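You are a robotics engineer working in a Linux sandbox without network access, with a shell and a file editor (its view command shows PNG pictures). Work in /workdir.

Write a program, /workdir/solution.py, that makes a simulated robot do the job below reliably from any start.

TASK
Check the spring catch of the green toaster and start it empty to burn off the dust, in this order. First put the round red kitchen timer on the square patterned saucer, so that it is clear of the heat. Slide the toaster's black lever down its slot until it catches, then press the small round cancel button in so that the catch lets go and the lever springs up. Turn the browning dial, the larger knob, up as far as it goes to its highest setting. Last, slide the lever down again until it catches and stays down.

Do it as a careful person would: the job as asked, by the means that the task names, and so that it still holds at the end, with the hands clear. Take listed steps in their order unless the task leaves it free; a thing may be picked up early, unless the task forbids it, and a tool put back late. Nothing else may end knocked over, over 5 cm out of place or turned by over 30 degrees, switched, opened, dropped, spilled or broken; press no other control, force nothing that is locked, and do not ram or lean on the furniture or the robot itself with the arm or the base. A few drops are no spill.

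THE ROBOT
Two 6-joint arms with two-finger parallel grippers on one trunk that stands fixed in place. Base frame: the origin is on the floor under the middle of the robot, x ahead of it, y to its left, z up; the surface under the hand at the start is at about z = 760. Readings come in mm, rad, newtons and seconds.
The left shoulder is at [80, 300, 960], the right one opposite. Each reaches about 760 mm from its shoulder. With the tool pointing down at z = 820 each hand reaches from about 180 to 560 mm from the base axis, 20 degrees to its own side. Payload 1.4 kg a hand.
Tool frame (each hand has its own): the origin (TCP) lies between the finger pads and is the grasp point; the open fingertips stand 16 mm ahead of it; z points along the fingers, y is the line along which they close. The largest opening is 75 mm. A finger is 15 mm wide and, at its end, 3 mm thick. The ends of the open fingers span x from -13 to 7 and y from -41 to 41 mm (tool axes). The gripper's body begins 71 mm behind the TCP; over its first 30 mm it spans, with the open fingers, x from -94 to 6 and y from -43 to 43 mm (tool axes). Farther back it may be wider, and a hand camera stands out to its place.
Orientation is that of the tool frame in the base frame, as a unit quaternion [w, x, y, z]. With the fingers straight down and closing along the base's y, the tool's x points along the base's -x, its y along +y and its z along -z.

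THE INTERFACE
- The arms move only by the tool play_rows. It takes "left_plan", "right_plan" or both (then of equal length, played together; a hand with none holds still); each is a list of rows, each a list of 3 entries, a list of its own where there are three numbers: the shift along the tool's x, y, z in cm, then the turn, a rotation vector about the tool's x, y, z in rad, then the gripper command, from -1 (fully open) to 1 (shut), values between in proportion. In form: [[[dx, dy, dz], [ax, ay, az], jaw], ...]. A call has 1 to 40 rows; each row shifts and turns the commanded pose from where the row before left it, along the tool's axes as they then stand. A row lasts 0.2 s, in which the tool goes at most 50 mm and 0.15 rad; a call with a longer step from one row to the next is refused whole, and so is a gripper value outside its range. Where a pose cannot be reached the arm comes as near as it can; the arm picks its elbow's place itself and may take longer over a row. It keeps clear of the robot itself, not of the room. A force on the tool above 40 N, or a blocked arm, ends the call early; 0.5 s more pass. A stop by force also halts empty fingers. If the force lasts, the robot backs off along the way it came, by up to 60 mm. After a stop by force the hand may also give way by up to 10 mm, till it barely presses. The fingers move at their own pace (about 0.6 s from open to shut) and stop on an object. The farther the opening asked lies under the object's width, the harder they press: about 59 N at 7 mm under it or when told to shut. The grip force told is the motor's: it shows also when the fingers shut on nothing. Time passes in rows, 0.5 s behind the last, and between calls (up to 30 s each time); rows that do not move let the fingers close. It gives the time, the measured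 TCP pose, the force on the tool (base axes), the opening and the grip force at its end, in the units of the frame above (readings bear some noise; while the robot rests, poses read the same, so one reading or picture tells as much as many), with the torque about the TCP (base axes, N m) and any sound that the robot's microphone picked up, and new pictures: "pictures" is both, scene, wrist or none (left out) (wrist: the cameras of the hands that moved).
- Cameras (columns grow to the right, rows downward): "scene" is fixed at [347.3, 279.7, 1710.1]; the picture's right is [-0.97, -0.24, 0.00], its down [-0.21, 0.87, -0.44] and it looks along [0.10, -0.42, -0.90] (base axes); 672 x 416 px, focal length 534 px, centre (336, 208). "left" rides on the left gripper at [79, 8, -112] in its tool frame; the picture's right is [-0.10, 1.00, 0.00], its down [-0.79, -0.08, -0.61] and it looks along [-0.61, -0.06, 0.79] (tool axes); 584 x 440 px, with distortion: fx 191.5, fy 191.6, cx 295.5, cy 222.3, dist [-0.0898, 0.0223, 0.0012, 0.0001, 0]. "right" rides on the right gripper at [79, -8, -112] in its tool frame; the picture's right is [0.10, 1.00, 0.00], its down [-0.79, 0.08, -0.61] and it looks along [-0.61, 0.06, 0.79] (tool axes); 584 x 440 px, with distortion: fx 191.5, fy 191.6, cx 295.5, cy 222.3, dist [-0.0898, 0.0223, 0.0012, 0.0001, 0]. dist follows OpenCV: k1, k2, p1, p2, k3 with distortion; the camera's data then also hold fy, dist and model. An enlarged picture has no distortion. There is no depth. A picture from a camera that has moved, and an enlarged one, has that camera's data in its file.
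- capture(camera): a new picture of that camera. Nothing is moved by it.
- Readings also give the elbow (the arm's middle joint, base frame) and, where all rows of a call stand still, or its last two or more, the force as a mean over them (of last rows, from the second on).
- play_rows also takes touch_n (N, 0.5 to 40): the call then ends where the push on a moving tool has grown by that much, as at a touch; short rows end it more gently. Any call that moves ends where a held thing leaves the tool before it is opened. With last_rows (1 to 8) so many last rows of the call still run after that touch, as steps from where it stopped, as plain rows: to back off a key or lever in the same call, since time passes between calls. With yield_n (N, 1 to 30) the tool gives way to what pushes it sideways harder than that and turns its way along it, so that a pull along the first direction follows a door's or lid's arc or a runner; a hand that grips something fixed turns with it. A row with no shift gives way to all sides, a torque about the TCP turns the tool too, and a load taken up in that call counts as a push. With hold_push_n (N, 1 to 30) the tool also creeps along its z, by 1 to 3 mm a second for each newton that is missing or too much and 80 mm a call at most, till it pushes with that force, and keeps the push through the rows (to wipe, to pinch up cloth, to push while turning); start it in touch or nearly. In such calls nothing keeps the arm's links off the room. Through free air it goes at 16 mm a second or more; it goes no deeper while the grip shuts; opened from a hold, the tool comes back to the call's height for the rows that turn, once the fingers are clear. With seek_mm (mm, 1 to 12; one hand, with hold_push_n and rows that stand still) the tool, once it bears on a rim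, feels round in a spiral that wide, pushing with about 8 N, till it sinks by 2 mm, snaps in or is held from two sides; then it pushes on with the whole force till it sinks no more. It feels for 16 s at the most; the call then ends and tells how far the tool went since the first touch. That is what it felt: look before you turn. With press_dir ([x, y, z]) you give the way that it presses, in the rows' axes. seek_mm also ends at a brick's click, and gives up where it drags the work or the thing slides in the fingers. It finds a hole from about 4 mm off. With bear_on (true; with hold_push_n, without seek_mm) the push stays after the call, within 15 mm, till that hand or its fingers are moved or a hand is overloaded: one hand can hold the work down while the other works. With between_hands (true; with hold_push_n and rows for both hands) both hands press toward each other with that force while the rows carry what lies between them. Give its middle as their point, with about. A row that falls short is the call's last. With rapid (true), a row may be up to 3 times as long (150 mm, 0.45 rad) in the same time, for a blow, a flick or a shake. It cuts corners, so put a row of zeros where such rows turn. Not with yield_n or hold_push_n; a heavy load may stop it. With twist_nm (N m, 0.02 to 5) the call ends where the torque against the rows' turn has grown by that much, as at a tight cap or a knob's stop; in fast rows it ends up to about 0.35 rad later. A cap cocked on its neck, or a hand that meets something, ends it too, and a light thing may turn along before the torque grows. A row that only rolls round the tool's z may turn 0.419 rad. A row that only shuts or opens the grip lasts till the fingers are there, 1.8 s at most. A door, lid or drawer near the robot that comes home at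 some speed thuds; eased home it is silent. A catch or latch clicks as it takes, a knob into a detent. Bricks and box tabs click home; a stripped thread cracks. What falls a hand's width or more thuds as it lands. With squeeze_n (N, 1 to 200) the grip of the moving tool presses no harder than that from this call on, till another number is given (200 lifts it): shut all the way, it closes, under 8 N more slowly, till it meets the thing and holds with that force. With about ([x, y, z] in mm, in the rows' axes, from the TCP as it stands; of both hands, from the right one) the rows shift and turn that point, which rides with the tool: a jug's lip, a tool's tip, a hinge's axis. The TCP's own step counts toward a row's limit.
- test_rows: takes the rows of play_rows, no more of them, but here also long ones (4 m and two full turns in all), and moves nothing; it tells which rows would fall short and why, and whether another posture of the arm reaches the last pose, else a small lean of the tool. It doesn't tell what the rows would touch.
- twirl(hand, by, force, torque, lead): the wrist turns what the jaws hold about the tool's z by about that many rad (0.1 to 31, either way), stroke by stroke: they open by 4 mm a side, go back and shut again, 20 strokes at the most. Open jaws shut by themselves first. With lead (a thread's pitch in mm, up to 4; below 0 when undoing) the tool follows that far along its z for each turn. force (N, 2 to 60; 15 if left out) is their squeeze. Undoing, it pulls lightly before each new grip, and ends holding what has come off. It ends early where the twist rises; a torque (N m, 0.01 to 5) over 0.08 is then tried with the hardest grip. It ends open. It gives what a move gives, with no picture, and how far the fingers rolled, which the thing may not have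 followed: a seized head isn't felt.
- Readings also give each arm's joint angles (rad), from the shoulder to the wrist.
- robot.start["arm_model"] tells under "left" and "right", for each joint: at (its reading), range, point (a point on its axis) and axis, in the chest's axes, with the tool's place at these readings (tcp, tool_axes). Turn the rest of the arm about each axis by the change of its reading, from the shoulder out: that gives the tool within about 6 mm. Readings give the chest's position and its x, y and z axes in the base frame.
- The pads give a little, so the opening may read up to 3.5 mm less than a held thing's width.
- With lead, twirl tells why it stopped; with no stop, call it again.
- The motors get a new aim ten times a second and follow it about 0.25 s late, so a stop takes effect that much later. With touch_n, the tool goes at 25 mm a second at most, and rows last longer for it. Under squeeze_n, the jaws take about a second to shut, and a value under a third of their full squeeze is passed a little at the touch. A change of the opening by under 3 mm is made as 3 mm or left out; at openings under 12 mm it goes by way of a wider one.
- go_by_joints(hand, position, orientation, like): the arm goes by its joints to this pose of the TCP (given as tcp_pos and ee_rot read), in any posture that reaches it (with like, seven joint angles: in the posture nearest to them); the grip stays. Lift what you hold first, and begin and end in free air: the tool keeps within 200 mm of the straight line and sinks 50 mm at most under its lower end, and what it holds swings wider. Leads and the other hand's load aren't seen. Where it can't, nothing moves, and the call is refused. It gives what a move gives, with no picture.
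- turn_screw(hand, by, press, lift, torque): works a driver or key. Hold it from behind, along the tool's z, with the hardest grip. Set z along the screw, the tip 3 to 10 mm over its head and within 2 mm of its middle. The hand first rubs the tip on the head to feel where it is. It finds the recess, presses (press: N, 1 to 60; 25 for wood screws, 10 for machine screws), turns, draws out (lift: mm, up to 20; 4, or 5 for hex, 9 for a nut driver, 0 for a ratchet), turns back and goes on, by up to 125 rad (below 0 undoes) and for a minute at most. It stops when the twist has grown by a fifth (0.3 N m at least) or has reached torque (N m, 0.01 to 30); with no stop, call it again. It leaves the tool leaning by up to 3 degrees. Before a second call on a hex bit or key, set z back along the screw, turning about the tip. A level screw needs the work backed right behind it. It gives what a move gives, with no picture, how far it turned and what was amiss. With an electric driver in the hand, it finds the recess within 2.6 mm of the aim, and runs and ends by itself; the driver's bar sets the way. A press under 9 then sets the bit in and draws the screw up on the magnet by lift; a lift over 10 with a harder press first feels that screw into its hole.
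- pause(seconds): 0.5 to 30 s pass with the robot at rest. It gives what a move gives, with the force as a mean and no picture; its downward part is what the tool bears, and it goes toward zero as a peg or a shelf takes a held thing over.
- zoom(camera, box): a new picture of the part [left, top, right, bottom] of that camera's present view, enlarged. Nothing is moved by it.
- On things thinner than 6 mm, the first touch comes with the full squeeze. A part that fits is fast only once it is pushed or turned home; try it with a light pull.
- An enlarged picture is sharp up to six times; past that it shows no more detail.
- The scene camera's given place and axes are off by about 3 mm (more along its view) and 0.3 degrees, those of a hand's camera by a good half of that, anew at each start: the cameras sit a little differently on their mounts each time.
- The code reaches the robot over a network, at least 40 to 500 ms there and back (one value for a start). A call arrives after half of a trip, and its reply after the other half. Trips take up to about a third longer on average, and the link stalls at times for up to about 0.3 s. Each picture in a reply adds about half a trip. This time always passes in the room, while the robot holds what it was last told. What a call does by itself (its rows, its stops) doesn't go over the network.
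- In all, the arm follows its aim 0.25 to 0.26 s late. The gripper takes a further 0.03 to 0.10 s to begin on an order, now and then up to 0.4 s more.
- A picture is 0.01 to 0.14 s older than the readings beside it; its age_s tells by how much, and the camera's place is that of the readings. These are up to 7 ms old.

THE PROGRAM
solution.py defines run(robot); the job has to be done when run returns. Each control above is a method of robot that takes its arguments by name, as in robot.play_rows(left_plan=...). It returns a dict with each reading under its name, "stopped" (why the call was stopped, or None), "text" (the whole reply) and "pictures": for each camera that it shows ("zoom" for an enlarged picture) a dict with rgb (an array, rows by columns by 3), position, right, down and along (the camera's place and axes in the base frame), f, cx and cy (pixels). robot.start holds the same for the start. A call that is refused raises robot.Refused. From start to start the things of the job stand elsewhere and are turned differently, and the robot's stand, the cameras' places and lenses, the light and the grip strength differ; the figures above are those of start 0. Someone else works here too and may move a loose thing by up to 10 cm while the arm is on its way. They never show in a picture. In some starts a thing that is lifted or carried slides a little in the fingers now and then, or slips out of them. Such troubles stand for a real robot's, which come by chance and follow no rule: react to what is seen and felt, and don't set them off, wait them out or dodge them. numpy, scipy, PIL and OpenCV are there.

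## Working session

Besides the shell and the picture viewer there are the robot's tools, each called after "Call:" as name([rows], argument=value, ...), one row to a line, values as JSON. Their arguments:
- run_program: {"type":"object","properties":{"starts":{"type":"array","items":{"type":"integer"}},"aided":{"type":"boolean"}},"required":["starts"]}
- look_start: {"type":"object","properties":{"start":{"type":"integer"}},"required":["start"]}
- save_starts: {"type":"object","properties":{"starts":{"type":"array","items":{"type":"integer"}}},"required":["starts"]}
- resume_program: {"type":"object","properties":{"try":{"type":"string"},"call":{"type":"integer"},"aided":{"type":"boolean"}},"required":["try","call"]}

Start 0 reads:
clock: 0.0
left_tcp_pos: [398.1, 298.5, 886.4]
left_ee_rot: [0.003, 0.005, 1.0, 0.0]
left_contact_force: [-0.6, -0.3, -0.1]
left_ft_torque: [0.03, 0.02, 0.0]
left_finger_gap: 75.0
left_grasp_force: 0.1
left_joint angles: [0.005, 0.466, 0.0, 1.623, 1.049, 1.571, -0.005]
left_elbow: [197.9, 299.0, 1195.9]
right_tcp_pos: [398.3, -302.7, 885.2]
right_ee_rot: [0.004, 0.0, 1.0, -0.003]
right_contact_force: [-0.1, -0.5, -0.9]
right_ft_torque: [0.01, 0.0, 0.02]
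right_finger_gap: 75.0
right_grasp_force: 0.0
right_joint angles: [-0.005, 0.466, 0.0, 1.627, 1.042, 1.576, -0.005]
right_elbow: [198.0, -301.1, 1196.1]
chest position: [0.1, 0.1, 960.0]
chest axes: [[1.0, 0.0, 0.0], [0.0, 1.0, 0.0], [0.0, 0.0, 1.0]]
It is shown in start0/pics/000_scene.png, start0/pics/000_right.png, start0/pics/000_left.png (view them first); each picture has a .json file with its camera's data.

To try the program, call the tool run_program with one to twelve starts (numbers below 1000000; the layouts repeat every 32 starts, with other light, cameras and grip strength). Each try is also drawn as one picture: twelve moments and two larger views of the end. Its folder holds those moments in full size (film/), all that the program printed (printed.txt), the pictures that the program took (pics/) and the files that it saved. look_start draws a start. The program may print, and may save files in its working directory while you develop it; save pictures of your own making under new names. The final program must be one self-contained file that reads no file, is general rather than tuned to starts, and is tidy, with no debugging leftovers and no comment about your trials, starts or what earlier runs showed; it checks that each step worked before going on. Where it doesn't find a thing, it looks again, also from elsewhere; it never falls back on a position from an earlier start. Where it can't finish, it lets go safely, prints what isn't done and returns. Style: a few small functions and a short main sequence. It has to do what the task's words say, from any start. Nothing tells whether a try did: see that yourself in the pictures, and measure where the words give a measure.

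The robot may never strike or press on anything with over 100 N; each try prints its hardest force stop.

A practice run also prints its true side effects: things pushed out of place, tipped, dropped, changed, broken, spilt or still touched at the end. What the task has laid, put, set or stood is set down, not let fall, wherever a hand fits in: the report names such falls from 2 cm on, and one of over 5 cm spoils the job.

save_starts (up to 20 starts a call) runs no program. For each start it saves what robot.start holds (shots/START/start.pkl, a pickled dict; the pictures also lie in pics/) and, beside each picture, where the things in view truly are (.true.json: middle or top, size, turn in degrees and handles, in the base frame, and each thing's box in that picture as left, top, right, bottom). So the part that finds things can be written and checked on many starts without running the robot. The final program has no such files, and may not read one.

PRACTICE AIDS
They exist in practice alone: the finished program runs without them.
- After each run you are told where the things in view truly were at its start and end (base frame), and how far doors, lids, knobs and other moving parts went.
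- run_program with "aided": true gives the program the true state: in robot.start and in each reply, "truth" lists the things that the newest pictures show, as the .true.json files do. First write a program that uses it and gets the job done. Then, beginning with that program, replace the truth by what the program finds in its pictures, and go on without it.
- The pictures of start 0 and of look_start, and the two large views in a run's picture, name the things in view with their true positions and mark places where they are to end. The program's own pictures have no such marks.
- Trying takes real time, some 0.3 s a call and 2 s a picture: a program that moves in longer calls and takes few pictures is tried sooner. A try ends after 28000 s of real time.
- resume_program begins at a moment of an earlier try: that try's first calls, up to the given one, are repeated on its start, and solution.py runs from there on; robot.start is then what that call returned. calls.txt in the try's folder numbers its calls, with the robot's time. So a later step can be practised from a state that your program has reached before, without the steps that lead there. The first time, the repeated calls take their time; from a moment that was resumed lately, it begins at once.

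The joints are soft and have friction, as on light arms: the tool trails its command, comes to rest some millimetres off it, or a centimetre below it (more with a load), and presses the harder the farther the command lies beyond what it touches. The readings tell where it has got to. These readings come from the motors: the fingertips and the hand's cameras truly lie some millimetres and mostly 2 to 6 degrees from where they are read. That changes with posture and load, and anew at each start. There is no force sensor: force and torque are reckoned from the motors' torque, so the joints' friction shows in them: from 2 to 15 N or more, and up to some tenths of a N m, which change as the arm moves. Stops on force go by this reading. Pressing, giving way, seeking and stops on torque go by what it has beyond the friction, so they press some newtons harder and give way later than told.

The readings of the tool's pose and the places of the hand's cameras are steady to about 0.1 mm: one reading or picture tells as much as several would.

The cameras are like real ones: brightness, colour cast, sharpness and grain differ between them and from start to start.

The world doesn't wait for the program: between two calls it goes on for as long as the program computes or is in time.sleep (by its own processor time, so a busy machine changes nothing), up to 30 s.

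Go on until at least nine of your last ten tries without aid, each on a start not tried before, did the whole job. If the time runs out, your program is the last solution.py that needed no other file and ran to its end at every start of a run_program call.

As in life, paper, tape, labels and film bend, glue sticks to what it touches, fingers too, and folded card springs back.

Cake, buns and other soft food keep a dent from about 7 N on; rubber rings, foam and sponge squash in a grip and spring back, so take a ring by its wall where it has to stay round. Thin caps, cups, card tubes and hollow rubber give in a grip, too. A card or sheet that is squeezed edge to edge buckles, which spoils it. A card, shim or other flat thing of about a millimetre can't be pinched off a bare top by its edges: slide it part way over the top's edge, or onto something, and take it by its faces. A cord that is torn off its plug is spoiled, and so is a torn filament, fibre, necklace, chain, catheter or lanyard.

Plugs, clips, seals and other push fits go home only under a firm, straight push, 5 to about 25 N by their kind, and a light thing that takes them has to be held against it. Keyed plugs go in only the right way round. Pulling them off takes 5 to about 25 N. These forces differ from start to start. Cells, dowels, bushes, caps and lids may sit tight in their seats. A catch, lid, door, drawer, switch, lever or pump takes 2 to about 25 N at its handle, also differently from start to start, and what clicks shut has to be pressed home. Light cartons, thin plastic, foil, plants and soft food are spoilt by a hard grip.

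```bash
cd /workdir; ls -laR . | head -50; cat start0/pics/*.json; nproc; python3 -c "import cv2, scipy, numpy; print(cv2.__version__, scipy.__version__, numpy.__version__)"
```

```text
.:
total 16
drwxr-xr-x  4 agent agent 4096 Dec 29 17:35 .
drwxr-xr-x 22 root  root  4096 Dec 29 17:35 ..
drwxr-xr-x  2 agent agent 4096 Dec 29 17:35 pics
drwxr-xr-x  3 agent agent 4096 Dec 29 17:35 start0

./pics:
total 8
drwxr-xr-x 2 agent agent 4096 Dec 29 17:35 .
drwxr-xr-x 4 agent agent 4096 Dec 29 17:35 ..

./start0:
total 12
drwxr-xr-x 3 agent agent 4096 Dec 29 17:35 .
drwxr-xr-x 4 agent agent 4096 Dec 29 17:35 ..
drwxr-xr-x 2 agent agent 4096 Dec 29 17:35 pics

./start0/pics:
total 1252
drwxr-xr-x 2 agent agent   4096 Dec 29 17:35 .
drwxr-xr-x 3 agent agent   4096 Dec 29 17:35 ..
-rw-r--r-- 1 agent agent    273 Jan  1  1970 000_left.json
-rw-r--r-- 1 agent agent 382324 Jan  1  1970 000_left.png
-rw-r--r-- 1 agent agent    275 Jan  1  1970 000_right.json
-rw-r--r-- 1 agent agent 362289 Jan  1  1970 000_right.png
-rw-r--r-- 1 agent agent    195 Jan  1  1970 000_scene.json
-rw-r--r-- 1 agent agent 509289 Jan  1  1970 000_scene.png
{"position": [319.0, 306.7, 999.9], "right": [0.1078, 0.9942, 0.0018], "down": [0.7839, -0.0861, 0.6149], "along": [0.6114, -0.0649, -0.7887], "f": 191.5, "cx": 295.5, "cy": 222.3, "fy": 191.6, "dist": [-0.0898, 0.0223, 0.0012, 0.0001, 0], "model": "radial", "age_s": 0.12}{"position": [318.5, -310.1, 997.2], "right": [-0.0983, 0.9952, -0.0053], "down": [0.7829, 0.0807, 0.6169], "along": [0.6143, 0.0565, -0.7871], "f": 191.5, "cx": 295.5, "cy": 222.3, "fy": 191.6, "dist": [-0.0898, 0.0223, 0.0012, 0.0001, 0], "model": "radial", "age_s": 0.099}{"position": [347.3, 279.7, 1710.1], "right": [-0.9713, -0.238, 0.0], "down": [-0.2142, 0.8741, -0.436], "along": [0.1038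, -0.4235, -0.8999], "f": 534.5, "cx": 336.0, "cy": 208.0, "age_s": 0.126}2
4.12.0 1.16.1 2.3.5
```

View /workdir/start0/pics/000_scene.png

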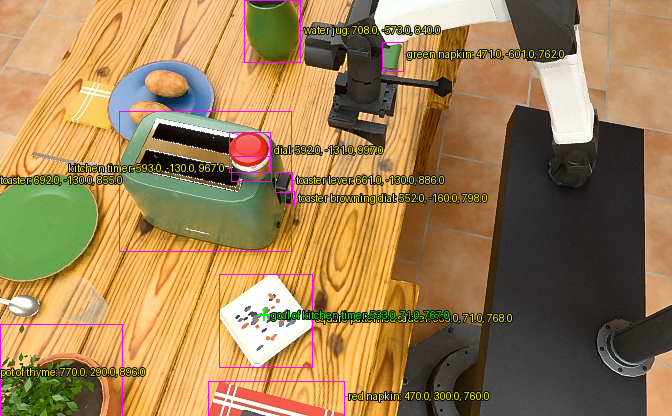

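View /workdir/start0/pics/000_right.png

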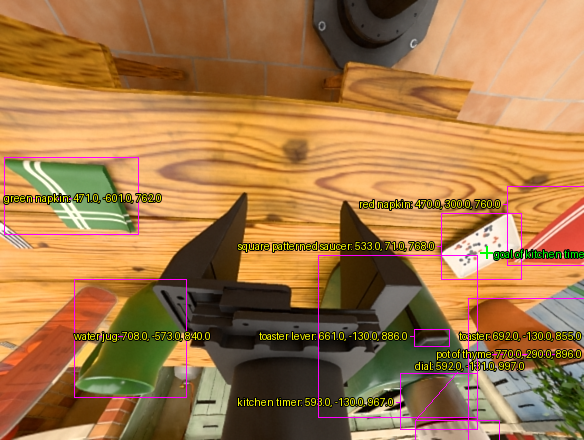

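View /workdir/start0/pics/000_left.png

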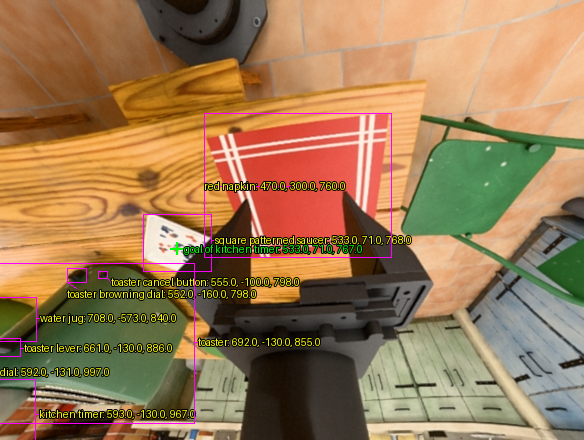

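Call:
save_starts(starts=[0,1,2,3,4,5,6,7,8,9,10,11,12,13,14,15,16,17,18,19])

```text
shots/0: start.pkl, pics/000_scene.true.json, pics/000_right.true.json, pics/000_left.true.json
shots/1: start.pkl, pics/000_scene.true.json, pics/000_right.true.json, pics/000_left.true.json
shots/2: start.pkl, pics/000_scene.true.json, pics/000_right.true.json, pics/000_left.true.json
shots/3: start.pkl, pics/000_scene.true.json, pics/000_right.true.json, pics/000_left.true.json
shots/4: start.pkl, pics/000_scene.true.json, pics/000_right.true.json, pics/000_left.true.json
shots/5: start.pkl, pics/000_scene.true.json, pics/000_right.true.json, pics/000_left.true.json
shots/6: start.pkl, pics/000_scene.true.json, pics/000_right.true.json, pics/000_left.true.json
shots/7: start.pkl, pics/000_scene.true.json, pics/000_right.true.json, pics/000_left.true.json
shots/8: start.pkl, pics/000_scene.true.json, pics/000_right.true.json, pics/000_left.true.json
shots/9: start.pkl, pics/000_scene.true.json, pics/000_right.true.json, pics/000_left.true.json
shots/10: start.pkl, pics/000_scene.true.json, pics/000_right.true.json, pics/000_left.true.json
shots/11: start.pkl, pics/000_scene.true.json, pics/000_right.true.json, pics/000_left.true.json
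shots/12: start.pkl, pics/000_scene.true.json, pics/000_right.true.json, pics/000_left.true.json
shots/13: start.pkl, pics/000_scene.true.json, pics/000_right.true.json, pics/000_left.true.json
shots/14: start.pkl, pics/000_scene.true.json, pics/000_right.true.json, pics/000_left.true.json
shots/15: start.pkl, pics/000_scene.true.json, pics/000_right.true.json, pics/000_left.true.json
shots/16: start.pkl, pics/000_scene.true.json, pics/000_right.true.json, pics/000_left.true.json
shots/17: start.pkl, pics/000_scene.true.json, pics/000_right.true.json, pics/000_left.true.json
shots/18: start.pkl, pics/000_scene.true.json, pics/000_right.true.json, pics/000_left.true.json
shots/19: start.pkl, pics/000_scene.true.json, pics/000_right.true.json, pics/000_left.true.json
```

```bash
cd /workdir; ls; ls shots/0 shots/0/pics; cat shots/0/pics/000_scene.true.json; echo; cat shots/0/pics/000_left.true.json; echo; python3 -c "
import pickle
d=pickle.load(open('shots/0/start.pkl','rb'))
for k,v in d.items():
    if k=='pictures':
        for c,p in v.items(): print(c,{a:(b if a!='rgb' else b.shape) for a,b in p.items()})
    else: print(k,repr(v))
"
```

```text
pics
shots
start0
shots/0:
pics
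start.pkl

shots/0/pics:
000_left.json
000_left.png
000_left.true.json
000_right.json
000_right.png
000_right.true.json
000_scene.json
000_scene.png
000_scene.true.json
{"time_s": 0.0, "things": [{"name": "kitchen timer", "centre": [593.0, -130.0, 967.0], "size": [62.0, 62.0, 34.0], "yaw": 91.0, "tilt": 2, "foot_top_z": [948.0, 985.0], "box": [231, 156, 271, 181]}, {"name": "square patterned saucer", "centre": [533.0, 71.0, 768.0], "size": [125.0, 125.0, 16.0], "yaw": -129.0, "tilt": 0, "foot_top_z": [760.0, 776.0], "box": [219, 274, 312, 367]}, {"name": "toaster lever", "centre": [661.0, -130.0, 886.0], "handles": [[542.0, -130.0, 923.0]], "moves": "slides", "axis": [0.0, 0.0, -1.0], "now": -0.0, "shut_open": [0.0, 76.0], "box": [275, 172, 292, 192]}, {"name": "toaster cancel button", "centre": [555.0, -100.0, 798.0], "handles": [[553.0, -100.0, 798.0]], "moves": "slides", "axis": [1.0, 0.0, 0.0], "now": -0.0, "shut_open": [0.0, 2.0]}, {"name": "toaster browning dial", "centre": [552.0, -160.0, 798.0], "handles": [[551.0, -160.0, 798.0]], "moves": "turns", "axis": [1.0, 0.0, 0.0], "pivot": [557.0, -160.0, 798.0], "now": 100.0, "shut_open": [0.0, 250.0], "box": [285, 191, 294, 204]}, {"name": "red napkin", "centre": [470.0, 300.0, 760.0], "corners": [[360.0, 410.0, 760.0], [360.0, 190.0, 760.0], [580.0, 190.0, 760.0], [580.0, 410.0, 760.0]], "top_z": 760.0, "own_corners": [[580.0, 190.0, 760.0], [580.0, 410.0, 760.0], [360.0, 410.0, 760.0], [360.0, 190.0, 760.0]], "lies_open": 1.0, "box": [208, 381, 344, 416]}, {"name": "dial", "centre": [592.0, -131.0, 997.0], "moves": "turns", "axis": [0.04, 0.0, -1.0], "pivot": [593.0, -130.0, 989.0], "now": 0.0, "shut_open": [0.0, 355.0], "box": [229, 132, 270, 172]}, {"name": "green napkin", "centre": [471.0, -601.0, 762.0], "corners":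 [[415.0, -545.0, 761.0], [415.0, -654.0, 760.0], [524.0, -655.0, 760.0], [525.0, -545.0, 760.0]], "top_z": 771.0, "own_corners": [[524.0, -655.0, 760.0], [525.0, -654.0, 761.0], [524.0, -653.0, 761.0], [521.0, -655.0, 762.0]], "lies_open": 0.26, "box": [382, 42, 403, 71]}, {"name": "toaster", "centre": [692.0, -130.0, 855.0], "size": [170.0, 270.0, 190.0], "yaw": -90.0, "tilt": 0, "foot_top_z": [760.0, 950.0], "box": [119, 111, 291, 251]}, {"name": "pot of thyme", "centre": [770.0, 290.0, 896.0], "size": [153.0, 149.0, 272.0], "yaw": 77.0, "tilt": 0, "foot_top_z": [760.0, 1031.0], "box": [0, 324, 122, 416]}, {"name": "water jug", "centre": [708.0, -573.0, 840.0], "size": [168.0, 114.0, 161.0], "yaw": -70.0, "tilt": 0, "foot_top_z": [760.0, 921.0], "handles": [[734.0, -644.0, 860.0]], "box": [244, 0, 300, 62]}]}
{"time_s": 0.0, "things": [{"name": "kitchen timer", "centre": [593.0, -130.0, 967.0], "size": [62.0, 62.0, 34.0], "yaw": 91.0, "tilt": 2, "foot_top_z": [948.0, 985.0], "box": [-36, 379, 35, 444]}, {"name": "square patterned saucer", "centre": [533.0, 71.0, 768.0], "size": [125.0, 125.0, 16.0], "yaw": -129.0, "tilt": 0, "foot_top_z": [760.0, 776.0], "box": [143, 214, 211, 271]}, {"name": "toaster lever", "centre": [661.0, -130.0, 886.0], "handles": [[542.0, -130.0, 923.0]], "moves": "slides", "axis": [0.0, 0.0, -1.0], "now": -0.0, "shut_open": [0.0, 76.0], "box": [-16, 338, 20, 356]}, {"name": "toaster cancel button", "centre": [555.0, -100.0, 798.0], "handles": [[553.0, -100.0, 798.0]], "moves": "slides", "axis": [1.0, 0.0, 0.0], "now": -0.0, "shut_open": [0.0, 2.0], "box": [98, 271, 107, 278]}, {"name": "toaster browning dial", "centre": [552.0, -160.0, 798.0], "handles": [[551.0, -160.0, 798.0]], "moves": "turns", "axis": [1.0, 0.0, 0.0], "pivot": [557.0, -160.0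, 798.0], "now": 100.0, "shut_open": [0.0, 250.0], "box": [67, 268, 86, 282]}, {"name": "red napkin", "centre": [470.0, 300.0, 760.0], "corners": [[360.0, 410.0, 760.0], [360.0, 190.0, 760.0], [580.0, 190.0, 760.0], [580.0, 410.0, 760.0]], "top_z": 760.0, "own_corners": [[580.0, 190.0, 760.0], [580.0, 410.0, 760.0], [360.0, 410.0, 760.0], [360.0, 190.0, 760.0]], "lies_open": 1.0, "box": [204, 113, 391, 257]}, {"name": "dial", "centre": [592.0, -131.0, 997.0], "moves": "turns", "axis": [0.04, 0.0, -1.0], "pivot": [593.0, -130.0, 989.0], "now": 0.0, "shut_open": [0.0, 355.0], "box": [-43, 437, -15, 465]}, {"name": "green napkin", "centre": [471.0, -601.0, 762.0], "corners": [[415.0, -545.0, 761.0], [415.0, -654.0, 760.0], [524.0, -655.0, 760.0], [525.0, -545.0, 760.0]], "top_z": 771.0, "own_corners": [[524.0, -655.0, 760.0], [525.0, -654.0, 761.0], [524.0, -653.0, 761.0], [521.0, -655.0, 762.0]], "lies_open": 0.26}, {"name": "toaster", "centre": [692.0, -130.0, 855.0], "size": [170.0, 270.0, 190.0], "yaw": -90.0, "tilt": 0, "foot_top_z": [760.0, 950.0], "box": [-31, 263, 194, 423]}, {"name": "pot of thyme", "centre": [770.0, 290.0, 896.0], "size": [153.0, 149.0, 272.0], "yaw": 77.0, "tilt": 0, "foot_top_z": [760.0, 1031.0]}, {"name": "water jug", "centre": [708.0, -573.0, 840.0], "size": [168.0, 114.0, 161.0], "yaw": -70.0, "tilt": 0, "foot_top_z": [760.0, 921.0], "handles": [[734.0, -644.0, 860.0]], "box": [-14, 297, 36, 341]}]}
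stopped None
text 'clock: 0.0\nleft_tcp_pos: [398.1, 298.5, 886.4]\nleft_ee_rot: [0.003, 0.005, 1.0, 0.0]\nleft_contact_force: [-0.6, -0.3, -0.1]\nleft_ft_torque: [0.03, 0.02, 0.0]\nleft_finger_gap: 75.0\nleft_grasp_force: 0.1\nleft_joint angles: [0.005, 0.466, 0.0, 1.623, 1.049, 1.571, -0.005]\nleft_elbow: [197.9, 299.0, 1195.9]\nright_tcp_pos: [398.3, -302.7, 885.2]\nright_ee_rot: [0.004, 0.0, 1.0, -0.003]\nright_contact_force: [-0.1, -0.5, -0.9]\nright_ft_torque: [0.01, 0.0, 0.02]\nright_finger_gap: 75.0\nright_grasp_force: 0.0\nright_joint angles: [-0.005, 0.466, 0.0, 1.627, 1.042, 1.576, -0.005]\nright_elbow: [198.0, -301.1, 1196.1]\nchest position: [0.1, 0.1, 960.0]\nchest axes: [[1.0, 0.0, 0.0], [0.0, 1.0, 0.0], [0.0, 0.0, 1.0]]'
clock 0.0
left_tcp_pos [398.1, 298.5, 886.4]
left_ee_rot [0.003, 0.005, 1.0, 0.0]
left_contact_force [-0.6, -0.3, -0.1]
left_ft_torque [0.03, 0.02, 0.0]
left_finger_gap 75.0
left_grasp_force 0.1
left_joint angles [0.005, 0.466, 0.0, 1.623, 1.049, 1.571, -0.005]
left_elbow [197.9, 299.0, 1195.9]
right_tcp_pos [398.3, -302.7, 885.2]
right_ee_rot [0.004, 0.0, 1.0, -0.003]
right_contact_force [-0.1, -0.5, -0.9]
right_ft_torque [0.01, 0.0, 0.02]
right_finger_gap 75.0
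right_grasp_force 0.0
right_joint angles [-0.005, 0.466, 0.0, 1.627, 1.042, 1.576, -0.005]
right_elbow [198.0, -301.1, 1196.1]
chest position [0.1, 0.1, 960.0]
chest axes [[1.0, 0.0, 0.0], [0.0, 1.0, 0.0], [0.0, 0.0, 1.0]]
scene {'position': array([ 347.3,  279.7, 1710.1]), 'right': array([-0.9713, -0.238 ,  0.    ]), 'down': array([-0.2142,  0.8741, -0.436 ]), 'along': array([ 0.1038, -0.4235, -0.8999]), 'f': 534.5, 'cx': 336.0, 'cy': 208.0, 'age_s': 0.126, 'rgb': (416, 672, 3)}
right {'position': array([ 318.5, -310.1,  997.2]), 'right': array([-0.0983,  0.9952, -0.0053]), 'down': array([0.7829, 0.0807, 0.6169]), 'along': array([ 0.6143,  0.0565, -0.7871]), 'f': 191.5, 'cx': 295.5, 'cy': 222.3, 'fy': 191.6, 'dist': array([-0.0898,  0.0223,  0.0012,  0.0001,  0.    ]), 'model': 'radial', 'age_s': 0.099, 'rgb': (440, 584, 3)}
left {'position': array([319. , 306.7, 999.9]), 'right': array([0.1078, 0.9942, 0.0018]), 'down': array([ 0.7839, -0.0861,  0.6149]), 'along': array([ 0.6114, -0.0649, -0.7887]), 'f': 191.5, 'cx': 295.5, 'cy': 222.3, 'fy': 191.6, 'dist': array([-0.0898,  0.0223,  0.0012,  0.0001,  0.    ]), 'model': 'radial', 'age_s': 0.12, 'rgb': (440, 584, 3)}
arm_model {'left': {'at': [0.00471, 0.4653, 0.0, 1.62333, 1.04859, 1.57115, -0.00576], 'range': [[-2.58309, 3.01942], [-1.53589, 2.05949], [0.0, 0.0], [0.03491, 3.05433], [-1.53589, 1.53589], [0.03491, 3.10669], [-2.05949, 2.05949]], 'point': [[60.0, 300.0, -40.9], [80.0, 299.9, 0.0], [80.0, 299.9, 0.0], [198.5, 299.3, 235.9], [441.0, 298.2, 166.8], [480.9, 298.0, 93.0], [441.5, 298.2, 57.5]], 'axis': [[0.0, 0.0, -1.0], [0.0048, 1.0, 0.0], [0.0, 0.0, 0.0], [0.0048, 1.0, 0.0], [0.0048, 1.0, 0.0], [1.0, -0.0048, 0.0044], [-0.0044, -0.0004, 1.0]], 'slides': [False, False, False, False, False, False, False], 'tcp':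 [398.1, 298.7, -73.7], 'tool_axes': [[-0.9999, 0.0105, -0.0044], [0.0105, 0.9999, 0.0004], [0.0044, 0.0004, -1.0]]}, 'right': {'at': [-0.00436, 0.4653, 0.0, 1.62717, 1.04231, 1.57673, -0.00506], 'range': [[-2.58309, 3.01942], [-1.53589, 2.05949], [0.0, 0.0], [0.03491, 3.05433], [-1.53589, 1.53589], [0.03491, 3.10669], [-2.05949, 2.05949]], 'point': [[60.0, -300.0, -40.9], [80.0, -300.1, 0.0], [80.0, -300.1, 0.0], [198.4, -300.6, 235.9], [440.8, -301.6, 165.9], [480.8, -301.8, 92.2], [441.5, -301.9, 56.6]], 'axis': [[0.0, 0.0, 1.0], [0.0044, 1.0, 0.0], [0.0, 0.0, 0.0], [0.0044, 1.0, 0.0], [0.0044, 1.0, 0.0], [-1.0, 0.0044, -0.007], [0.007, -0.0059, -1.0]], 'slides': [False, False, False, False, False, False, False], 'tcp': [398.4, -302.7, -74.7], 'tool_axes': [[-1.0, -0.0007, -0.007], [-0.0007, 1.0, -0.0059], [0.007, -0.0059, -1.0]]}}
```

Call:
save_starts(starts=[20,21,22,23,24,25,26,27,28,29,30,31])

```text
shots/20: start.pkl, pics/000_scene.true.json, pics/000_right.true.json, pics/000_left.true.json
shots/21: start.pkl, pics/000_scene.true.json, pics/000_right.true.json, pics/000_left.true.json
shots/22: start.pkl, pics/000_scene.true.json, pics/000_right.true.json, pics/000_left.true.json
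shots/23: start.pkl, pics/000_scene.true.json, pics/000_right.true.json, pics/000_left.true.json
shots/24: start.pkl, pics/000_scene.true.json, pics/000_right.true.json, pics/000_left.true.json
shots/25: start.pkl, pics/000_scene.true.json, pics/000_right.true.json, pics/000_left.true.json
shots/26: start.pkl, pics/000_scene.true.json, pics/000_right.true.json, pics/000_left.true.json
shots/27: start.pkl, pics/000_scene.true.json, pics/000_right.true.json, pics/000_left.true.json
shots/28: start.pkl, pics/000_scene.true.json, pics/000_right.true.json, pics/000_left.true.json
shots/29: start.pkl, pics/000_scene.true.json, pics/000_right.true.json, pics/000_left.true.json
shots/30: start.pkl, pics/000_scene.true.json, pics/000_right.true.json, pics/000_left.true.json
shots/31: start.pkl, pics/000_scene.true.json, pics/000_right.true.json, pics/000_left.true.json
```

```bash
cd /workdir; mkdir -p dev; cat > dev/tab.py <<'E'
import pickle,json,glob,os,numpy as np
from PIL import Image
S=sorted(int(os.path.basename(p)) for p in glob.glob('shots/*'))
for s in S:
    d=pickle.load(open(f'shots/{s}/start.pkl','rb'))
    T={}
    for c in('scene','left','right'):
        for t in json.load(open(f'shots/{s}/pics/000_{c}.true.json'))['things']: T.setdefault(t['name'],t)
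    g=lambda n,k:T.get(n,{}).get(k)
    print(s,'toaster',g('toaster','centre'),g('toaster','size'),g('toaster','yaw'),'timer',g('kitchen timer','centre'),g('kitchen timer','size'),g('kitchen timer','tilt'),'saucer',g('square patterned saucer','centre'),g('square patterned saucer','size'),g('square patterned saucer','yaw'))
    print('    lever',g('toaster lever','handles'),g('toaster lever','shut_open'),'btn',g('toaster cancel button','handles'),'dial',g('toaster browning dial','handles'),g('toaster browning dial','now'),g('toaster browning dial','shut_open'),g('toaster browning dial','axis'), 'tcp',d['left_tcp_pos'],d['right_tcp_pos'],'cam',d['pictures']['scene']['position'],d['pictures']['scene']['f'], d['chest position'])
    print('    ',[ (n,T[n]['centre']) for n in T if 'toaster' not in n and n not in('kitchen timer','dial','square patterned saucer')])
E
python3 dev/tab.py
```

```text
0 toaster [692.0, -130.0, 855.0] [170.0, 270.0, 190.0] -90.0 timer [593.0, -130.0, 967.0] [62.0, 62.0, 34.0] 2 saucer [533.0, 71.0, 768.0] [125.0, 125.0, 16.0] -129.0
    lever [[542.0, -130.0, 923.0]] [0.0, 76.0] btn [[553.0, -100.0, 798.0]] dial [[551.0, -160.0, 798.0]] 100.0 [0.0, 250.0] [1.0, 0.0, 0.0] tcp [398.1, 298.5, 886.4] [398.3, -302.7, 885.2] cam [ 347.3  279.7 1710.1] 534.5 [0.1, 0.1, 960.0]
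     [('red napkin', [470.0, 300.0, 760.0]), ('green napkin', [471.0, -601.0, 762.0]), ('pot of thyme', [770.0, 290.0, 896.0]), ('water jug', [708.0, -573.0, 840.0])]
1 toaster [742.0, -130.0, 855.0] [170.0, 270.0, 190.0] -90.0 timer [643.0, -130.0, 967.0] [62.0, 62.0, 34.0] 2 saucer [649.0, 94.0, 768.0] [125.0, 125.0, 16.0] -33.0
    lever [[592.0, -130.0, 923.0]] [0.0, 76.0] btn [[603.0, -100.0, 798.0]] dial [[601.0, -160.0, 798.0]] 100.0 [0.0, 250.0] [1.0, 0.0, 0.0] tcp [397.5, 299.7, 885.8] [398.3, -299.5, 884.3] cam [ 339.8  393.8 2052.7] 571.5 [-0.1, 0.2, 960.1]
     [('red napkin', [520.0, 300.0, 760.0]), ('green napkin', [521.0, -601.0, 762.0]), ('pot of thyme', [820.0, 290.0, 896.0]), ('water jug', [758.0, -573.0, 840.0])]
2 toaster [692.0, -130.0, 855.0] [170.0, 270.0, 190.0] -90.0 timer [593.0, -130.0, 967.0] [62.0, 62.0, 34.0] 2 saucer [666.0, 104.0, 768.0] [125.0, 125.0, 16.0] -2.0
    lever [[542.0, -130.0, 923.0]] [0.0, 76.0] btn [[553.0, -100.0, 798.0]] dial [[551.0, -160.0, 798.0]] 100.0 [0.0, 250.0] [1.0, 0.0, 0.0] tcp [396.7, 297.9, 884.6] [396.9, -299.7, 884.2] cam [ 426.3  235.3 1739. ] 571.5 [-0.1, -0.1, 959.9]
     [('red napkin', [470.0, 300.0, 760.0]), ('green napkin', [471.0, -601.0, 762.0]), ('pot of thyme', [770.0, 290.0, 896.0]), ('water jug', [708.0, -573.0, 840.0])]
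3 toaster [692.0, -80.0, 855.0] [170.0, 270.0, 190.0] -90.0 timer [593.0, -80.0, 967.0] [62.0, 62.0, 34.0] 2 saucer [620.0, 141.0, 768.0] [125.0, 125.0, 16.0] -8.0
    lever [[542.0, -80.0, 923.0]] [0.0, 76.0] btn [[553.0, -50.0, 798.0]] dial [[551.0, -110.0, 798.0]] 100.0 [0.0, 250.0] [1.0, 0.0, 0.0] tcp [397.9, 303.6, 885.3] [398.0, -302.8, 884.3] cam [ 250.8  108.9 1738.3] 519.6 [-0.0, -0.1, 959.9]
     [('red napkin', [470.0, 350.0, 760.0]), ('green napkin', [471.0, -551.0, 762.0]), ('water jug', [708.0, -523.0, 840.0]), ('pot of thyme', [770.0, 340.0, 896.0]), ('table fork', [481.0, -700.0, 761.0])]
4 toaster [692.0, -130.0, 855.0] [170.0, 270.0, 190.0] -90.0 timer [593.0, -130.0, 967.0] [62.0, 62.0, 34.0] 2 saucer [503.0, 48.0, 768.0] [125.0, 125.0, 16.0] 174.0
    lever [[542.0, -130.0, 923.0]] [0.0, 76.0] btn [[553.0, -100.0, 798.0]] dial [[551.0, -160.0, 798.0]] 100.0 [0.0, 250.0] [1.0, 0.0, 0.0] tcp [397.8, 303.0, 884.9] [396.7, -299.6, 884.4] cam [ 325.6  101.  1755.3] 446.1 [0.1, -0.0, 960.1]
     [('red napkin', [470.0, 300.0, 760.0]), ('green napkin', [471.0, -601.0, 762.0]), ('pot of thyme', [770.0, 290.0, 896.0]), ('water jug', [708.0, -573.0, 840.0])]
5 toaster [692.0, -130.0, 855.0] [170.0, 270.0, 190.0] -90.0 timer [593.0, -130.0, 967.0] [62.0, 62.0, 34.0] 2 saucer [494.0, 62.0, 768.0] [125.0, 125.0, 16.0] 19.0
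    lever [[542.0, -130.0, 923.0]] [0.0, 76.0] btn [[553.0, -100.0, 798.0]] dial [[551.0, -160.0, 798.0]] 100.0 [0.0, 250.0] [1.0, 0.0, 0.0] tcp [398.1, 301.1, 885.6] [397.5, -300.6, 884.6] cam [ 300.9   -8.  1757.1] 571.5 [-0.1, 0.0, 960.0]
     [('red napkin', [470.0, 300.0, 760.0]), ('green napkin', [471.0, -601.0, 762.0]), ('pot of thyme', [770.0, 290.0, 896.0]), ('water jug', [708.0, -573.0, 840.0])]
6 toaster [742.0, -130.0, 855.0] [170.0, 270.0, 190.0] -90.0 timer [643.0, -130.0, 967.0] [62.0, 62.0, 34.0] 2 saucer [596.0, 68.0, 768.0] [125.0, 125.0, 16.0] -126.0
    lever [[592.0, -130.0, 923.0]] [0.0, 76.0] btn [[603.0, -100.0, 798.0]] dial [[601.0, -160.0, 798.0]] 100.0 [0.0, 250.0] [1.0, 0.0, 0.0] tcp [397.7, 300.8, 885.2] [397.1, -302.9, 884.4] cam [ 323.2  108.5 1756.5] 424.0 [-0.2, -0.1, 960.1]
     [('red napkin', [520.0, 300.0, 760.0]), ('green napkin', [521.0, -601.0, 762.0]), ('pot of thyme', [820.0, 290.0, 896.0]), ('water jug', [758.0, -573.0, 840.0])]
7 toaster [742.0, -130.0, 855.0] [170.0, 270.0, 190.0] -90.0 timer [643.0, -130.0, 967.0] [62.0, 62.0, 34.0] 2 saucer [702.0, 54.0, 768.0] [125.0, 125.0, 16.0] 98.0
    lever [[592.0, -130.0, 923.0]] [0.0, 76.0] btn [[603.0, -100.0, 798.0]] dial [[601.0, -160.0, 798.0]] 100.0 [0.0, 250.0] [1.0, 0.0, 0.0] tcp [397.8, 303.1, 885.0] [399.1, -299.7, 884.6] cam [ 535.2  319.2 1731.7] 571.5 [0.0, 0.1, 960.0]
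     [('red napkin', [520.0, 300.0, 760.0]), ('green napkin', [521.0, -601.0, 762.0]), ('pot of thyme', [820.0, 290.0, 896.0]), ('water jug', [758.0, -573.0, 840.0])]
8 toaster [742.0, -130.0, 855.0] [170.0, 270.0, 190.0] -90.0 timer [643.0, -130.0, 967.0] [62.0, 62.0, 34.0] 2 saucer [602.0, 110.0, 768.0] [125.0, 125.0, 16.0] -165.0
    lever [[592.0, -130.0, 923.0]] [0.0, 76.0] btn [[603.0, -100.0, 798.0]] dial [[601.0, -160.0, 798.0]] 100.0 [0.0, 250.0] [1.0, 0.0, 0.0] tcp [396.8, 298.7, 885.7] [396.4, -299.6, 884.3] cam [ 674.3 -135.9 1754.6] 571.5 [0.0, 0.1, 960.1]
     [('red napkin', [520.0, 300.0, 760.0]), ('green napkin', [521.0, -601.0, 762.0]), ('pot of thyme', [820.0, 290.0, 896.0]), ('water jug', [758.0, -573.0, 840.0])]
9 toaster [692.0, -80.0, 855.0] [170.0, 270.0, 190.0] -90.0 timer [593.0, -80.0, 967.0] [62.0, 62.0, 34.0] 2 saucer [577.0, 96.0, 768.0] [125.0, 125.0, 16.0] 99.0
    lever [[542.0, -80.0, 923.0]] [0.0, 76.0] btn [[553.0, -50.0, 798.0]] dial [[551.0, -110.0, 798.0]] 100.0 [0.0, 250.0] [1.0, 0.0, 0.0] tcp [397.5, 297.2, 885.3] [396.9, -299.6, 884.2] cam [ 243.5 -170.  1720.3] 571.5 [-0.1, 0.1, 959.9]
     [('red napkin', [470.0, 350.0, 760.0]), ('green napkin', [471.0, -551.0, 762.0]), ('water jug', [708.0, -523.0, 840.0]), ('pot of thyme', [770.0, 340.0, 896.0]), ('table fork', [481.0, -700.0, 761.0])]
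10 toaster [692.0, -80.0, 855.0] [170.0, 270.0, 190.0] -90.0 timer [593.0, -80.0, 967.0] [62.0, 62.0, 34.0] 2 saucer [657.0, 152.0, 768.0] [125.0, 125.0, 16.0] -171.0
    lever [[542.0, -80.0, 923.0]] [0.0, 76.0] btn [[553.0, -50.0, 798.0]] dial [[551.0, -110.0, 798.0]] 100.0 [0.0, 250.0] [1.0, 0.0, 0.0] tcp [397.4, 304.0, 884.2] [394.4, -299.4, 884.2] cam [ 273.   116.3 1743.5] 518.1 [0.0, -0.1, 960.1]
     [('red napkin', [470.0, 350.0, 760.0]), ('green napkin', [471.0, -551.0, 762.0]), ('pot of thyme', [770.0, 340.0, 896.0]), ('water jug', [708.0, -523.0, 840.0]), ('table fork', [481.0, -700.0, 761.0])]
11 toaster [692.0, -80.0, 855.0] [170.0, 270.0, 190.0] -90.0 timer [593.0, -80.0, 967.0] [62.0, 62.0, 34.0] 2 saucer [651.0, 148.0, 768.0] [125.0, 125.0, 16.0] -10.0
    lever [[542.0, -80.0, 923.0]] [0.0, 76.0] btn [[553.0, -50.0, 798.0]] dial [[551.0, -110.0, 798.0]] 100.0 [0.0, 250.0] [1.0, 0.0, 0.0] tcp [397.4, 299.5, 884.6] [396.2, -299.8, 883.9] cam [ 333.4   54.7 1760.7] 571.5 [0.0, 0.0, 960.1]
     [('red napkin', [470.0, 350.0, 760.0]), ('green napkin', [471.0, -551.0, 762.0]), ('pot of thyme', [770.0, 340.0, 896.0]), ('water jug', [708.0, -523.0, 840.0]), ('table fork', [481.0, -700.0, 761.0])]
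12 toaster [692.0, -80.0, 855.0] [170.0, 270.0, 190.0] -90.0 timer [593.0, -80.0, 967.0] [62.0, 62.0, 34.0] 2 saucer [679.0, 150.0, 768.0] [125.0, 125.0, 16.0] 73.0
    lever [[542.0, -80.0, 923.0]] [0.0, 76.0] btn [[553.0, -50.0, 798.0]] dial [[551.0, -110.0, 798.0]] 100.0 [0.0, 250.0] [1.0, 0.0, 0.0] tcp [397.2, 301.0, 884.9] [396.9, -300.0, 884.5] cam [ 359.5   50.8 1772.4] 571.5 [0.2, 0.0, 960.0]
     [('red napkin', [470.0, 350.0, 760.0]), ('green napkin', [471.0, -551.0, 762.0]), ('pot of thyme', [770.0, 340.0, 896.0]), ('water jug', [708.0, -523.0, 840.0]), ('table fork', [481.0, -700.0, 761.0])]
13 toaster [692.0, -130.0, 855.0] [170.0, 270.0, 190.0] -90.0 timer [593.0, -130.0, 967.0] [62.0, 62.0, 34.0] 2 saucer [571.0, 41.0, 768.0] [125.0, 125.0, 16.0] 85.0
    lever [[542.0, -130.0, 923.0]] [0.0, 76.0] btn [[553.0, -100.0, 798.0]] dial [[551.0, -160.0, 798.0]] 100.0 [0.0, 250.0] [1.0, 0.0, 0.0] tcp [393.4, 300.5, 889.3] [398.0, -303.1, 884.2] cam [ 338.9  247.6 1722.8] 571.5 [-0.2, -0.1, 959.9]
     [('red napkin', [470.0, 300.0, 760.0]), ('green napkin', [471.0, -601.0, 762.0]), ('pot of thyme', [770.0, 290.0, 896.0]), ('water jug', [708.0, -573.0, 840.0])]
14 toaster [742.0, -80.0, 855.0] [170.0, 270.0, 190.0] -90.0 timer [643.0, -80.0, 967.0] [62.0, 62.0, 34.0] 2 saucer [718.0, 112.0, 768.0] [125.0, 125.0, 16.0] 63.0
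    lever [[592.0, -80.0, 923.0]] [0.0, 76.0] btn [[603.0, -50.0, 798.0]] dial [[601.0, -110.0, 798.0]] 100.0 [0.0, 250.0] [1.0, 0.0, 0.0] tcp [398.0, 300.7, 885.3] [396.6, -301.7, 884.4] cam [ 409.2  -23.3 1790.7] 567.3 [-0.0, -0.1, 960.1]
     [('red napkin', [520.0, 350.0, 760.0]), ('green napkin', [521.0, -551.0, 762.0]), ('water jug', [758.0, -523.0, 840.0]), ('pot of thyme', [820.0, 340.0, 896.0]), ('table fork', [531.0, -700.0, 761.0])]
15 toaster [692.0, -130.0, 855.0] [170.0, 270.0, 190.0] -90.0 timer [593.0, -130.0, 967.0] [62.0, 62.0, 34.0] 2 saucer [609.0, 85.0, 768.0] [125.0, 125.0, 16.0] 86.0
    lever [[542.0, -130.0, 923.0]] [0.0, 76.0] btn [[553.0, -100.0, 798.0]] dial [[551.0, -160.0, 798.0]] 100.0 [0.0, 250.0] [1.0, 0.0, 0.0] tcp [397.4, 300.0, 885.4] [397.6, -299.6, 884.1] cam [ 480.5  -70.3 1769.3] 549.2 [0.2, -0.1, 960.1]
     [('red napkin', [470.0, 300.0, 760.0]), ('green napkin', [471.0, -601.0, 762.0]), ('pot of thyme', [770.0, 290.0, 896.0]), ('water jug', [708.0, -573.0, 840.0])]
16 toaster [742.0, -80.0, 855.0] [170.0, 270.0, 190.0] -90.0 timer [643.0, -80.0, 967.0] [62.0, 62.0, 34.0] 2 saucer [762.0, 161.0, 768.0] [125.0, 125.0, 16.0] 2.0
    lever [[592.0, -80.0, 923.0]] [0.0, 76.0] btn [[603.0, -50.0, 798.0]] dial [[601.0, -110.0, 798.0]] 100.0 [0.0, 250.0] [1.0, 0.0, 0.0] tcp [400.0, 300.0, 884.9] [393.9, -300.5, 884.1] cam [ 332.   157.4 1759.2] 475.2 [-0.1, 0.0, 960.0]
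     [('red napkin', [520.0, 350.0, 760.0]), ('green napkin', [521.0, -551.0, 762.0]), ('water jug', [758.0, -523.0, 840.0]), ('pot of thyme', [820.0, 340.0, 896.0]), ('table fork', [531.0, -700.0, 761.0])]
17 toaster [742.0, -130.0, 855.0] [170.0, 270.0, 190.0] -90.0 timer [643.0, -130.0, 967.0] [62.0, 62.0, 34.0] 2 saucer [709.0, 98.0, 768.0] [125.0, 125.0, 16.0] 86.0
    lever [[592.0, -130.0, 923.0]] [0.0, 76.0] btn [[603.0, -100.0, 798.0]] dial [[601.0, -160.0, 798.0]] 100.0 [0.0, 250.0] [1.0, 0.0, 0.0] tcp [396.6, 299.9, 885.2] [397.5, -299.8, 884.2] cam [ 657.3  232.4 1753.3] 565.8 [-0.1, 0.1, 960.1]
     [('red napkin', [520.0, 300.0, 760.0]), ('green napkin', [521.0, -601.0, 762.0]), ('pot of thyme', [820.0, 290.0, 896.0]), ('water jug', [758.0, -573.0, 840.0])]
18 toaster [742.0, -80.0, 855.0] [170.0, 270.0, 190.0] -90.0 timer [643.0, -80.0, 967.0] [62.0, 62.0, 34.0] 2 saucer [607.0, 118.0, 768.0] [125.0, 125.0, 16.0] 74.0
    lever [[592.0, -80.0, 923.0]] [0.0, 76.0] btn [[603.0, -50.0, 798.0]] dial [[601.0, -110.0, 798.0]] 100.0 [0.0, 250.0] [1.0, 0.0, 0.0] tcp [397.5, 297.4, 885.0] [397.6, -298.8, 884.6] cam [ 369.1  143.  1756.8] 569.7 [0.2, 0.1, 959.9]
     [('red napkin', [520.0, 350.0, 760.0]), ('green napkin', [521.0, -551.0, 762.0]), ('water jug', [758.0, -523.0, 840.0]), ('pot of thyme', [820.0, 340.0, 896.0]), ('table fork', [531.0, -700.0, 761.0])]
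19 toaster [692.0, -130.0, 855.0] [170.0, 270.0, 190.0] -90.0 timer [593.0, -130.0, 967.0] [62.0, 62.0, 34.0] 2 saucer [653.0, 66.0, 768.0] [125.0, 125.0, 16.0] -74.0
    lever [[542.0, -130.0, 923.0]] [0.0, 76.0] btn [[553.0, -100.0, 798.0]] dial [[551.0, -160.0, 798.0]] 100.0 [0.0, 250.0] [1.0, 0.0, 0.0] tcp [397.0, 300.6, 885.0] [399.1, -300.1, 884.3] cam [ 329.8  164.5 1744.5] 432.6 [0.0, 0.1, 960.1]
     [('red napkin', [470.0, 300.0, 760.0]), ('green napkin', [471.0, -601.0, 762.0]), ('pot of thyme', [770.0, 290.0, 896.0]), ('water jug', [708.0, -573.0, 840.0])]
20 toaster [692.0, -130.0, 855.0] [170.0, 270.0, 190.0] -90.0 timer [593.0, -130.0, 967.0] [62.0, 62.0, 34.0] 2 saucer [681.0, 118.0, 768.0] [125.0, 125.0, 16.0] 84.0
    lever [[542.0, -130.0, 923.0]] [0.0, 76.0] btn [[553.0, -100.0, 798.0]] dial [[551.0, -160.0, 798.0]] 100.0 [0.0, 250.0] [1.0, 0.0, 0.0] tcp [397.5, 299.7, 884.8] [394.2, -302.8, 884.3] cam [ 613.4  286.4 1722.3] 521.7 [0.1, 0.0, 959.9]
     [('red napkin', [470.0, 300.0, 760.0]), ('green napkin', [471.0, -601.0, 762.0]), ('pot of thyme', [770.0, 290.0, 896.0]), ('water jug', [708.0, -573.0, 840.0])]
21 toaster [692.0, -80.0, 855.0] [170.0, 270.0, 190.0] -90.0 timer [593.0, -80.0, 967.0] [62.0, 62.0, 34.0] 2 saucer [603.0, 151.0, 768.0] [125.0, 125.0, 16.0] -178.0
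    lever [[542.0, -80.0, 923.0]] [0.0, 76.0] btn [[553.0, -50.0, 798.0]] dial [[551.0, -110.0, 798.0]] 100.0 [0.0, 250.0] [1.0, 0.0, 0.0] tcp [397.5, 301.2, 885.7] [397.9, -300.6, 884.8] cam [ 287.5   -8.7 1753.6] 571.5 [0.1, -0.2, 960.2]
     [('red napkin', [470.0, 350.0, 760.0]), ('green napkin', [471.0, -551.0, 762.0]), ('water jug', [708.0, -523.0, 840.0]), ('pot of thyme', [770.0, 340.0, 896.0]), ('table fork', [481.0, -700.0, 761.0])]
22 toaster [692.0, -130.0, 855.0] [170.0, 270.0, 190.0] -90.0 timer [593.0, -130.0, 967.0] [62.0, 62.0, 34.0] 2 saucer [639.0, 87.0, 768.0] [125.0, 125.0, 16.0] 163.0
    lever [[542.0, -130.0, 923.0]] [0.0, 76.0] btn [[553.0, -100.0, 798.0]] dial [[551.0, -160.0, 798.0]] 100.0 [0.0, 250.0] [1.0, 0.0, 0.0] tcp [397.3, 300.7, 885.1] [396.1, -300.3, 884.4] cam [ 330.5  236.8 1726.7] 571.5 [-0.3, -0.1, 959.9]
     [('red napkin', [470.0, 300.0, 760.0]), ('green napkin', [471.0, -601.0, 762.0]), ('pot of thyme', [770.0, 290.0, 896.0]), ('water jug', [708.0, -573.0, 840.0])]
23 toaster [692.0, -80.0, 855.0] [170.0, 270.0, 190.0] -90.0 timer [593.0, -80.0, 967.0] [62.0, 62.0, 34.0] 2 saucer [470.0, 100.0, 768.0] [125.0, 125.0, 16.0] 5.0
    lever [[542.0, -80.0, 923.0]] [0.0, 76.0] btn [[553.0, -50.0, 798.0]] dial [[551.0, -110.0, 798.0]] 100.0 [0.0, 250.0] [1.0, 0.0, 0.0] tcp [397.3, 297.9, 884.1] [398.4, -300.1, 883.8] cam [ 328.1 -153.2 1744.8] 571.5 [-0.1, 0.0, 960.0]
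     [('red napkin', [470.0, 350.0, 760.0]), ('green napkin', [471.0, -551.0, 762.0]), ('water jug', [708.0, -523.0, 840.0]), ('pot of thyme', [770.0, 340.0, 896.0]), ('table fork', [481.0, -700.0, 761.0])]
24 toaster [692.0, -130.0, 855.0] [170.0, 270.0, 190.0] -90.0 timer [593.0, -130.0, 967.0] [62.0, 62.0, 34.0] 2 saucer [504.0, 80.0, 768.0] [125.0, 125.0, 16.0] -34.0
    lever [[542.0, -130.0, 923.0]] [0.0, 76.0] btn [[553.0, -100.0, 798.0]] dial [[551.0, -160.0, 798.0]] 100.0 [0.0, 250.0] [1.0, 0.0, 0.0] tcp [397.6, 300.9, 885.2] [398.0, -301.0, 884.6] cam [ 353.9  281.4 1712.5] 524.2 [0.1, -0.0, 959.9]
     [('red napkin', [470.0, 300.0, 760.0]), ('green napkin', [471.0, -601.0, 762.0]), ('pot of thyme', [770.0, 290.0, 896.0]), ('water jug', [708.0, -573.0, 840.0])]
25 toaster [692.0, -80.0, 855.0] [170.0, 270.0, 190.0] -90.0 timer [593.0, -80.0, 967.0] [62.0, 62.0, 34.0] 2 saucer [590.0, 145.0, 768.0] [125.0, 125.0, 16.0] -87.0
    lever [[542.0, -80.0, 923.0]] [0.0, 76.0] btn [[553.0, -50.0, 798.0]] dial [[551.0, -110.0, 798.0]] 100.0 [0.0, 250.0] [1.0, 0.0, 0.0] tcp [397.7, 299.8, 884.4] [397.3, -303.0, 884.1] cam [ 254.7 -117.  1737.1] 571.5 [-0.1, -0.0, 960.0]
     [('red napkin', [470.0, 350.0, 760.0]), ('green napkin', [471.0, -551.0, 762.0]), ('water jug', [708.0, -523.0, 840.0]), ('pot of thyme', [770.0, 340.0, 896.0]), ('table fork', [481.0, -700.0, 761.0])]
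26 toaster [692.0, -130.0, 855.0] [170.0, 270.0, 190.0] -90.0 timer [593.0, -130.0, 967.0] [62.0, 62.0, 34.0] 2 saucer [592.0, 57.0, 768.0] [125.0, 125.0, 16.0] 139.0
    lever [[542.0, -130.0, 923.0]] [0.0, 76.0] btn [[553.0, -100.0, 798.0]] dial [[551.0, -160.0, 798.0]] 100.0 [0.0, 250.0] [1.0, 0.0, 0.0] tcp [398.9, 301.2, 886.4] [393.6, -300.8, 885.1] cam [ 319.   251.1 1718.4] 571.5 [-0.2, 0.0, 959.9]
     [('red napkin', [470.0, 300.0, 760.0]), ('green napkin', [471.0, -601.0, 762.0]), ('pot of thyme', [770.0, 290.0, 896.0]), ('water jug', [708.0, -573.0, 840.0])]
27 toaster [692.0, -130.0, 855.0] [170.0, 270.0, 190.0] -90.0 timer [593.0, -130.0, 967.0] [62.0, 62.0, 34.0] 2 saucer [664.0, 90.0, 768.0] [125.0, 125.0, 16.0] -100.0
    lever [[542.0, -130.0, 923.0]] [0.0, 76.0] btn [[553.0, -100.0, 798.0]] dial [[551.0, -160.0, 798.0]] 100.0 [0.0, 250.0] [1.0, 0.0, 0.0] tcp [394.2, 300.3, 889.8] [399.0, -300.8, 884.8] cam [ 549.7 -193.5 1754.3] 571.5 [-0.2, -0.1, 960.0]
     [('red napkin', [470.0, 300.0, 760.0]), ('green napkin', [471.0, -601.0, 762.0]), ('pot of thyme', [770.0, 290.0, 896.0]), ('water jug', [708.0, -573.0, 840.0])]
28 toaster [692.0, -130.0, 855.0] [170.0, 270.0, 190.0] -90.0 timer [593.0, -130.0, 967.0] [62.0, 62.0, 34.0] 2 saucer [574.0, 61.0, 768.0] [125.0, 125.0, 16.0] 116.0
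    lever [[542.0, -130.0, 923.0]] [0.0, 76.0] btn [[553.0, -100.0, 798.0]] dial [[551.0, -160.0, 798.0]] 100.0 [0.0, 250.0] [1.0, 0.0, 0.0] tcp [395.6, 300.7, 885.0] [398.6, -302.7, 884.6] cam [ 418.7  269.  1724.6] 571.5 [-0.0, -0.1, 960.1]
     [('red napkin', [470.0, 300.0, 760.0]), ('green napkin', [471.0, -601.0, 762.0]), ('pot of thyme', [770.0, 290.0, 896.0]), ('water jug', [708.0, -573.0, 840.0])]
29 toaster [692.0, -130.0, 855.0] [170.0, 270.0, 190.0] -90.0 timer [593.0, -130.0, 967.0] [62.0, 62.0, 34.0] 2 saucer [493.0, 74.0, 768.0] [125.0, 125.0, 16.0] -78.0
    lever [[542.0, -130.0, 923.0]] [0.0, 76.0] btn [[553.0, -100.0, 798.0]] dial [[551.0, -160.0, 798.0]] 100.0 [0.0, 250.0] [1.0, 0.0, 0.0] tcp [393.7, 299.5, 885.5] [398.0, -299.1, 884.3] cam [ 600.9  226.4 1722.2] 571.5 [0.0, 0.1, 959.9]
     [('red napkin', [470.0, 300.0, 760.0]), ('green napkin', [471.0, -601.0, 762.0]), ('pot of thyme', [770.0, 290.0, 896.0]), ('water jug', [708.0, -573.0, 840.0])]
30 toaster [692.0, -80.0, 855.0] [170.0, 270.0, 190.0] -90.0 timer [593.0, -80.0, 967.0] [62.0, 62.0, 34.0] 2 saucer [604.0, 138.0, 768.0] [125.0, 125.0, 16.0] 51.0
    lever [[542.0, -80.0, 923.0]] [0.0, 76.0] btn [[553.0, -50.0, 798.0]] dial [[551.0, -110.0, 798.0]] 100.0 [0.0, 250.0] [1.0, 0.0, 0.0] tcp [397.7, 299.5, 885.2] [397.3, -303.3, 884.3] cam [ 569.2 -178.9 1749.9] 571.5 [0.1, -0.0, 960.0]
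     [('red napkin', [470.0, 350.0, 760.0]), ('green napkin', [471.0, -551.0, 762.0]), ('water jug', [708.0, -523.0, 840.0]), ('pot of thyme', [770.0, 340.0, 896.0]), ('table fork', [481.0, -700.0, 761.0])]
31 toaster [692.0, -130.0, 855.0] [170.0, 270.0, 190.0] -90.0 timer [593.0, -130.0, 967.0] [62.0, 62.0, 34.0] 2 saucer [593.0, 116.0, 768.0] [125.0, 125.0, 16.0] -179.0
    lever [[542.0, -130.0, 923.0]] [0.0, 76.0] btn [[553.0, -100.0, 798.0]] dial [[551.0, -160.0, 798.0]] 100.0 [0.0, 250.0] [1.0, 0.0, 0.0] tcp [397.8, 300.9, 885.6] [396.6, -300.9, 884.6] cam [ 269.8 -152.4 1734. ] 571.5 [-0.0, 0.0, 959.9]
     [('red napkin', [470.0, 300.0, 760.0]), ('green napkin', [471.0, -601.0, 762.0]), ('pot of thyme', [770.0, 290.0, 896.0]), ('water jug', [708.0, -573.0, 840.0])]
```

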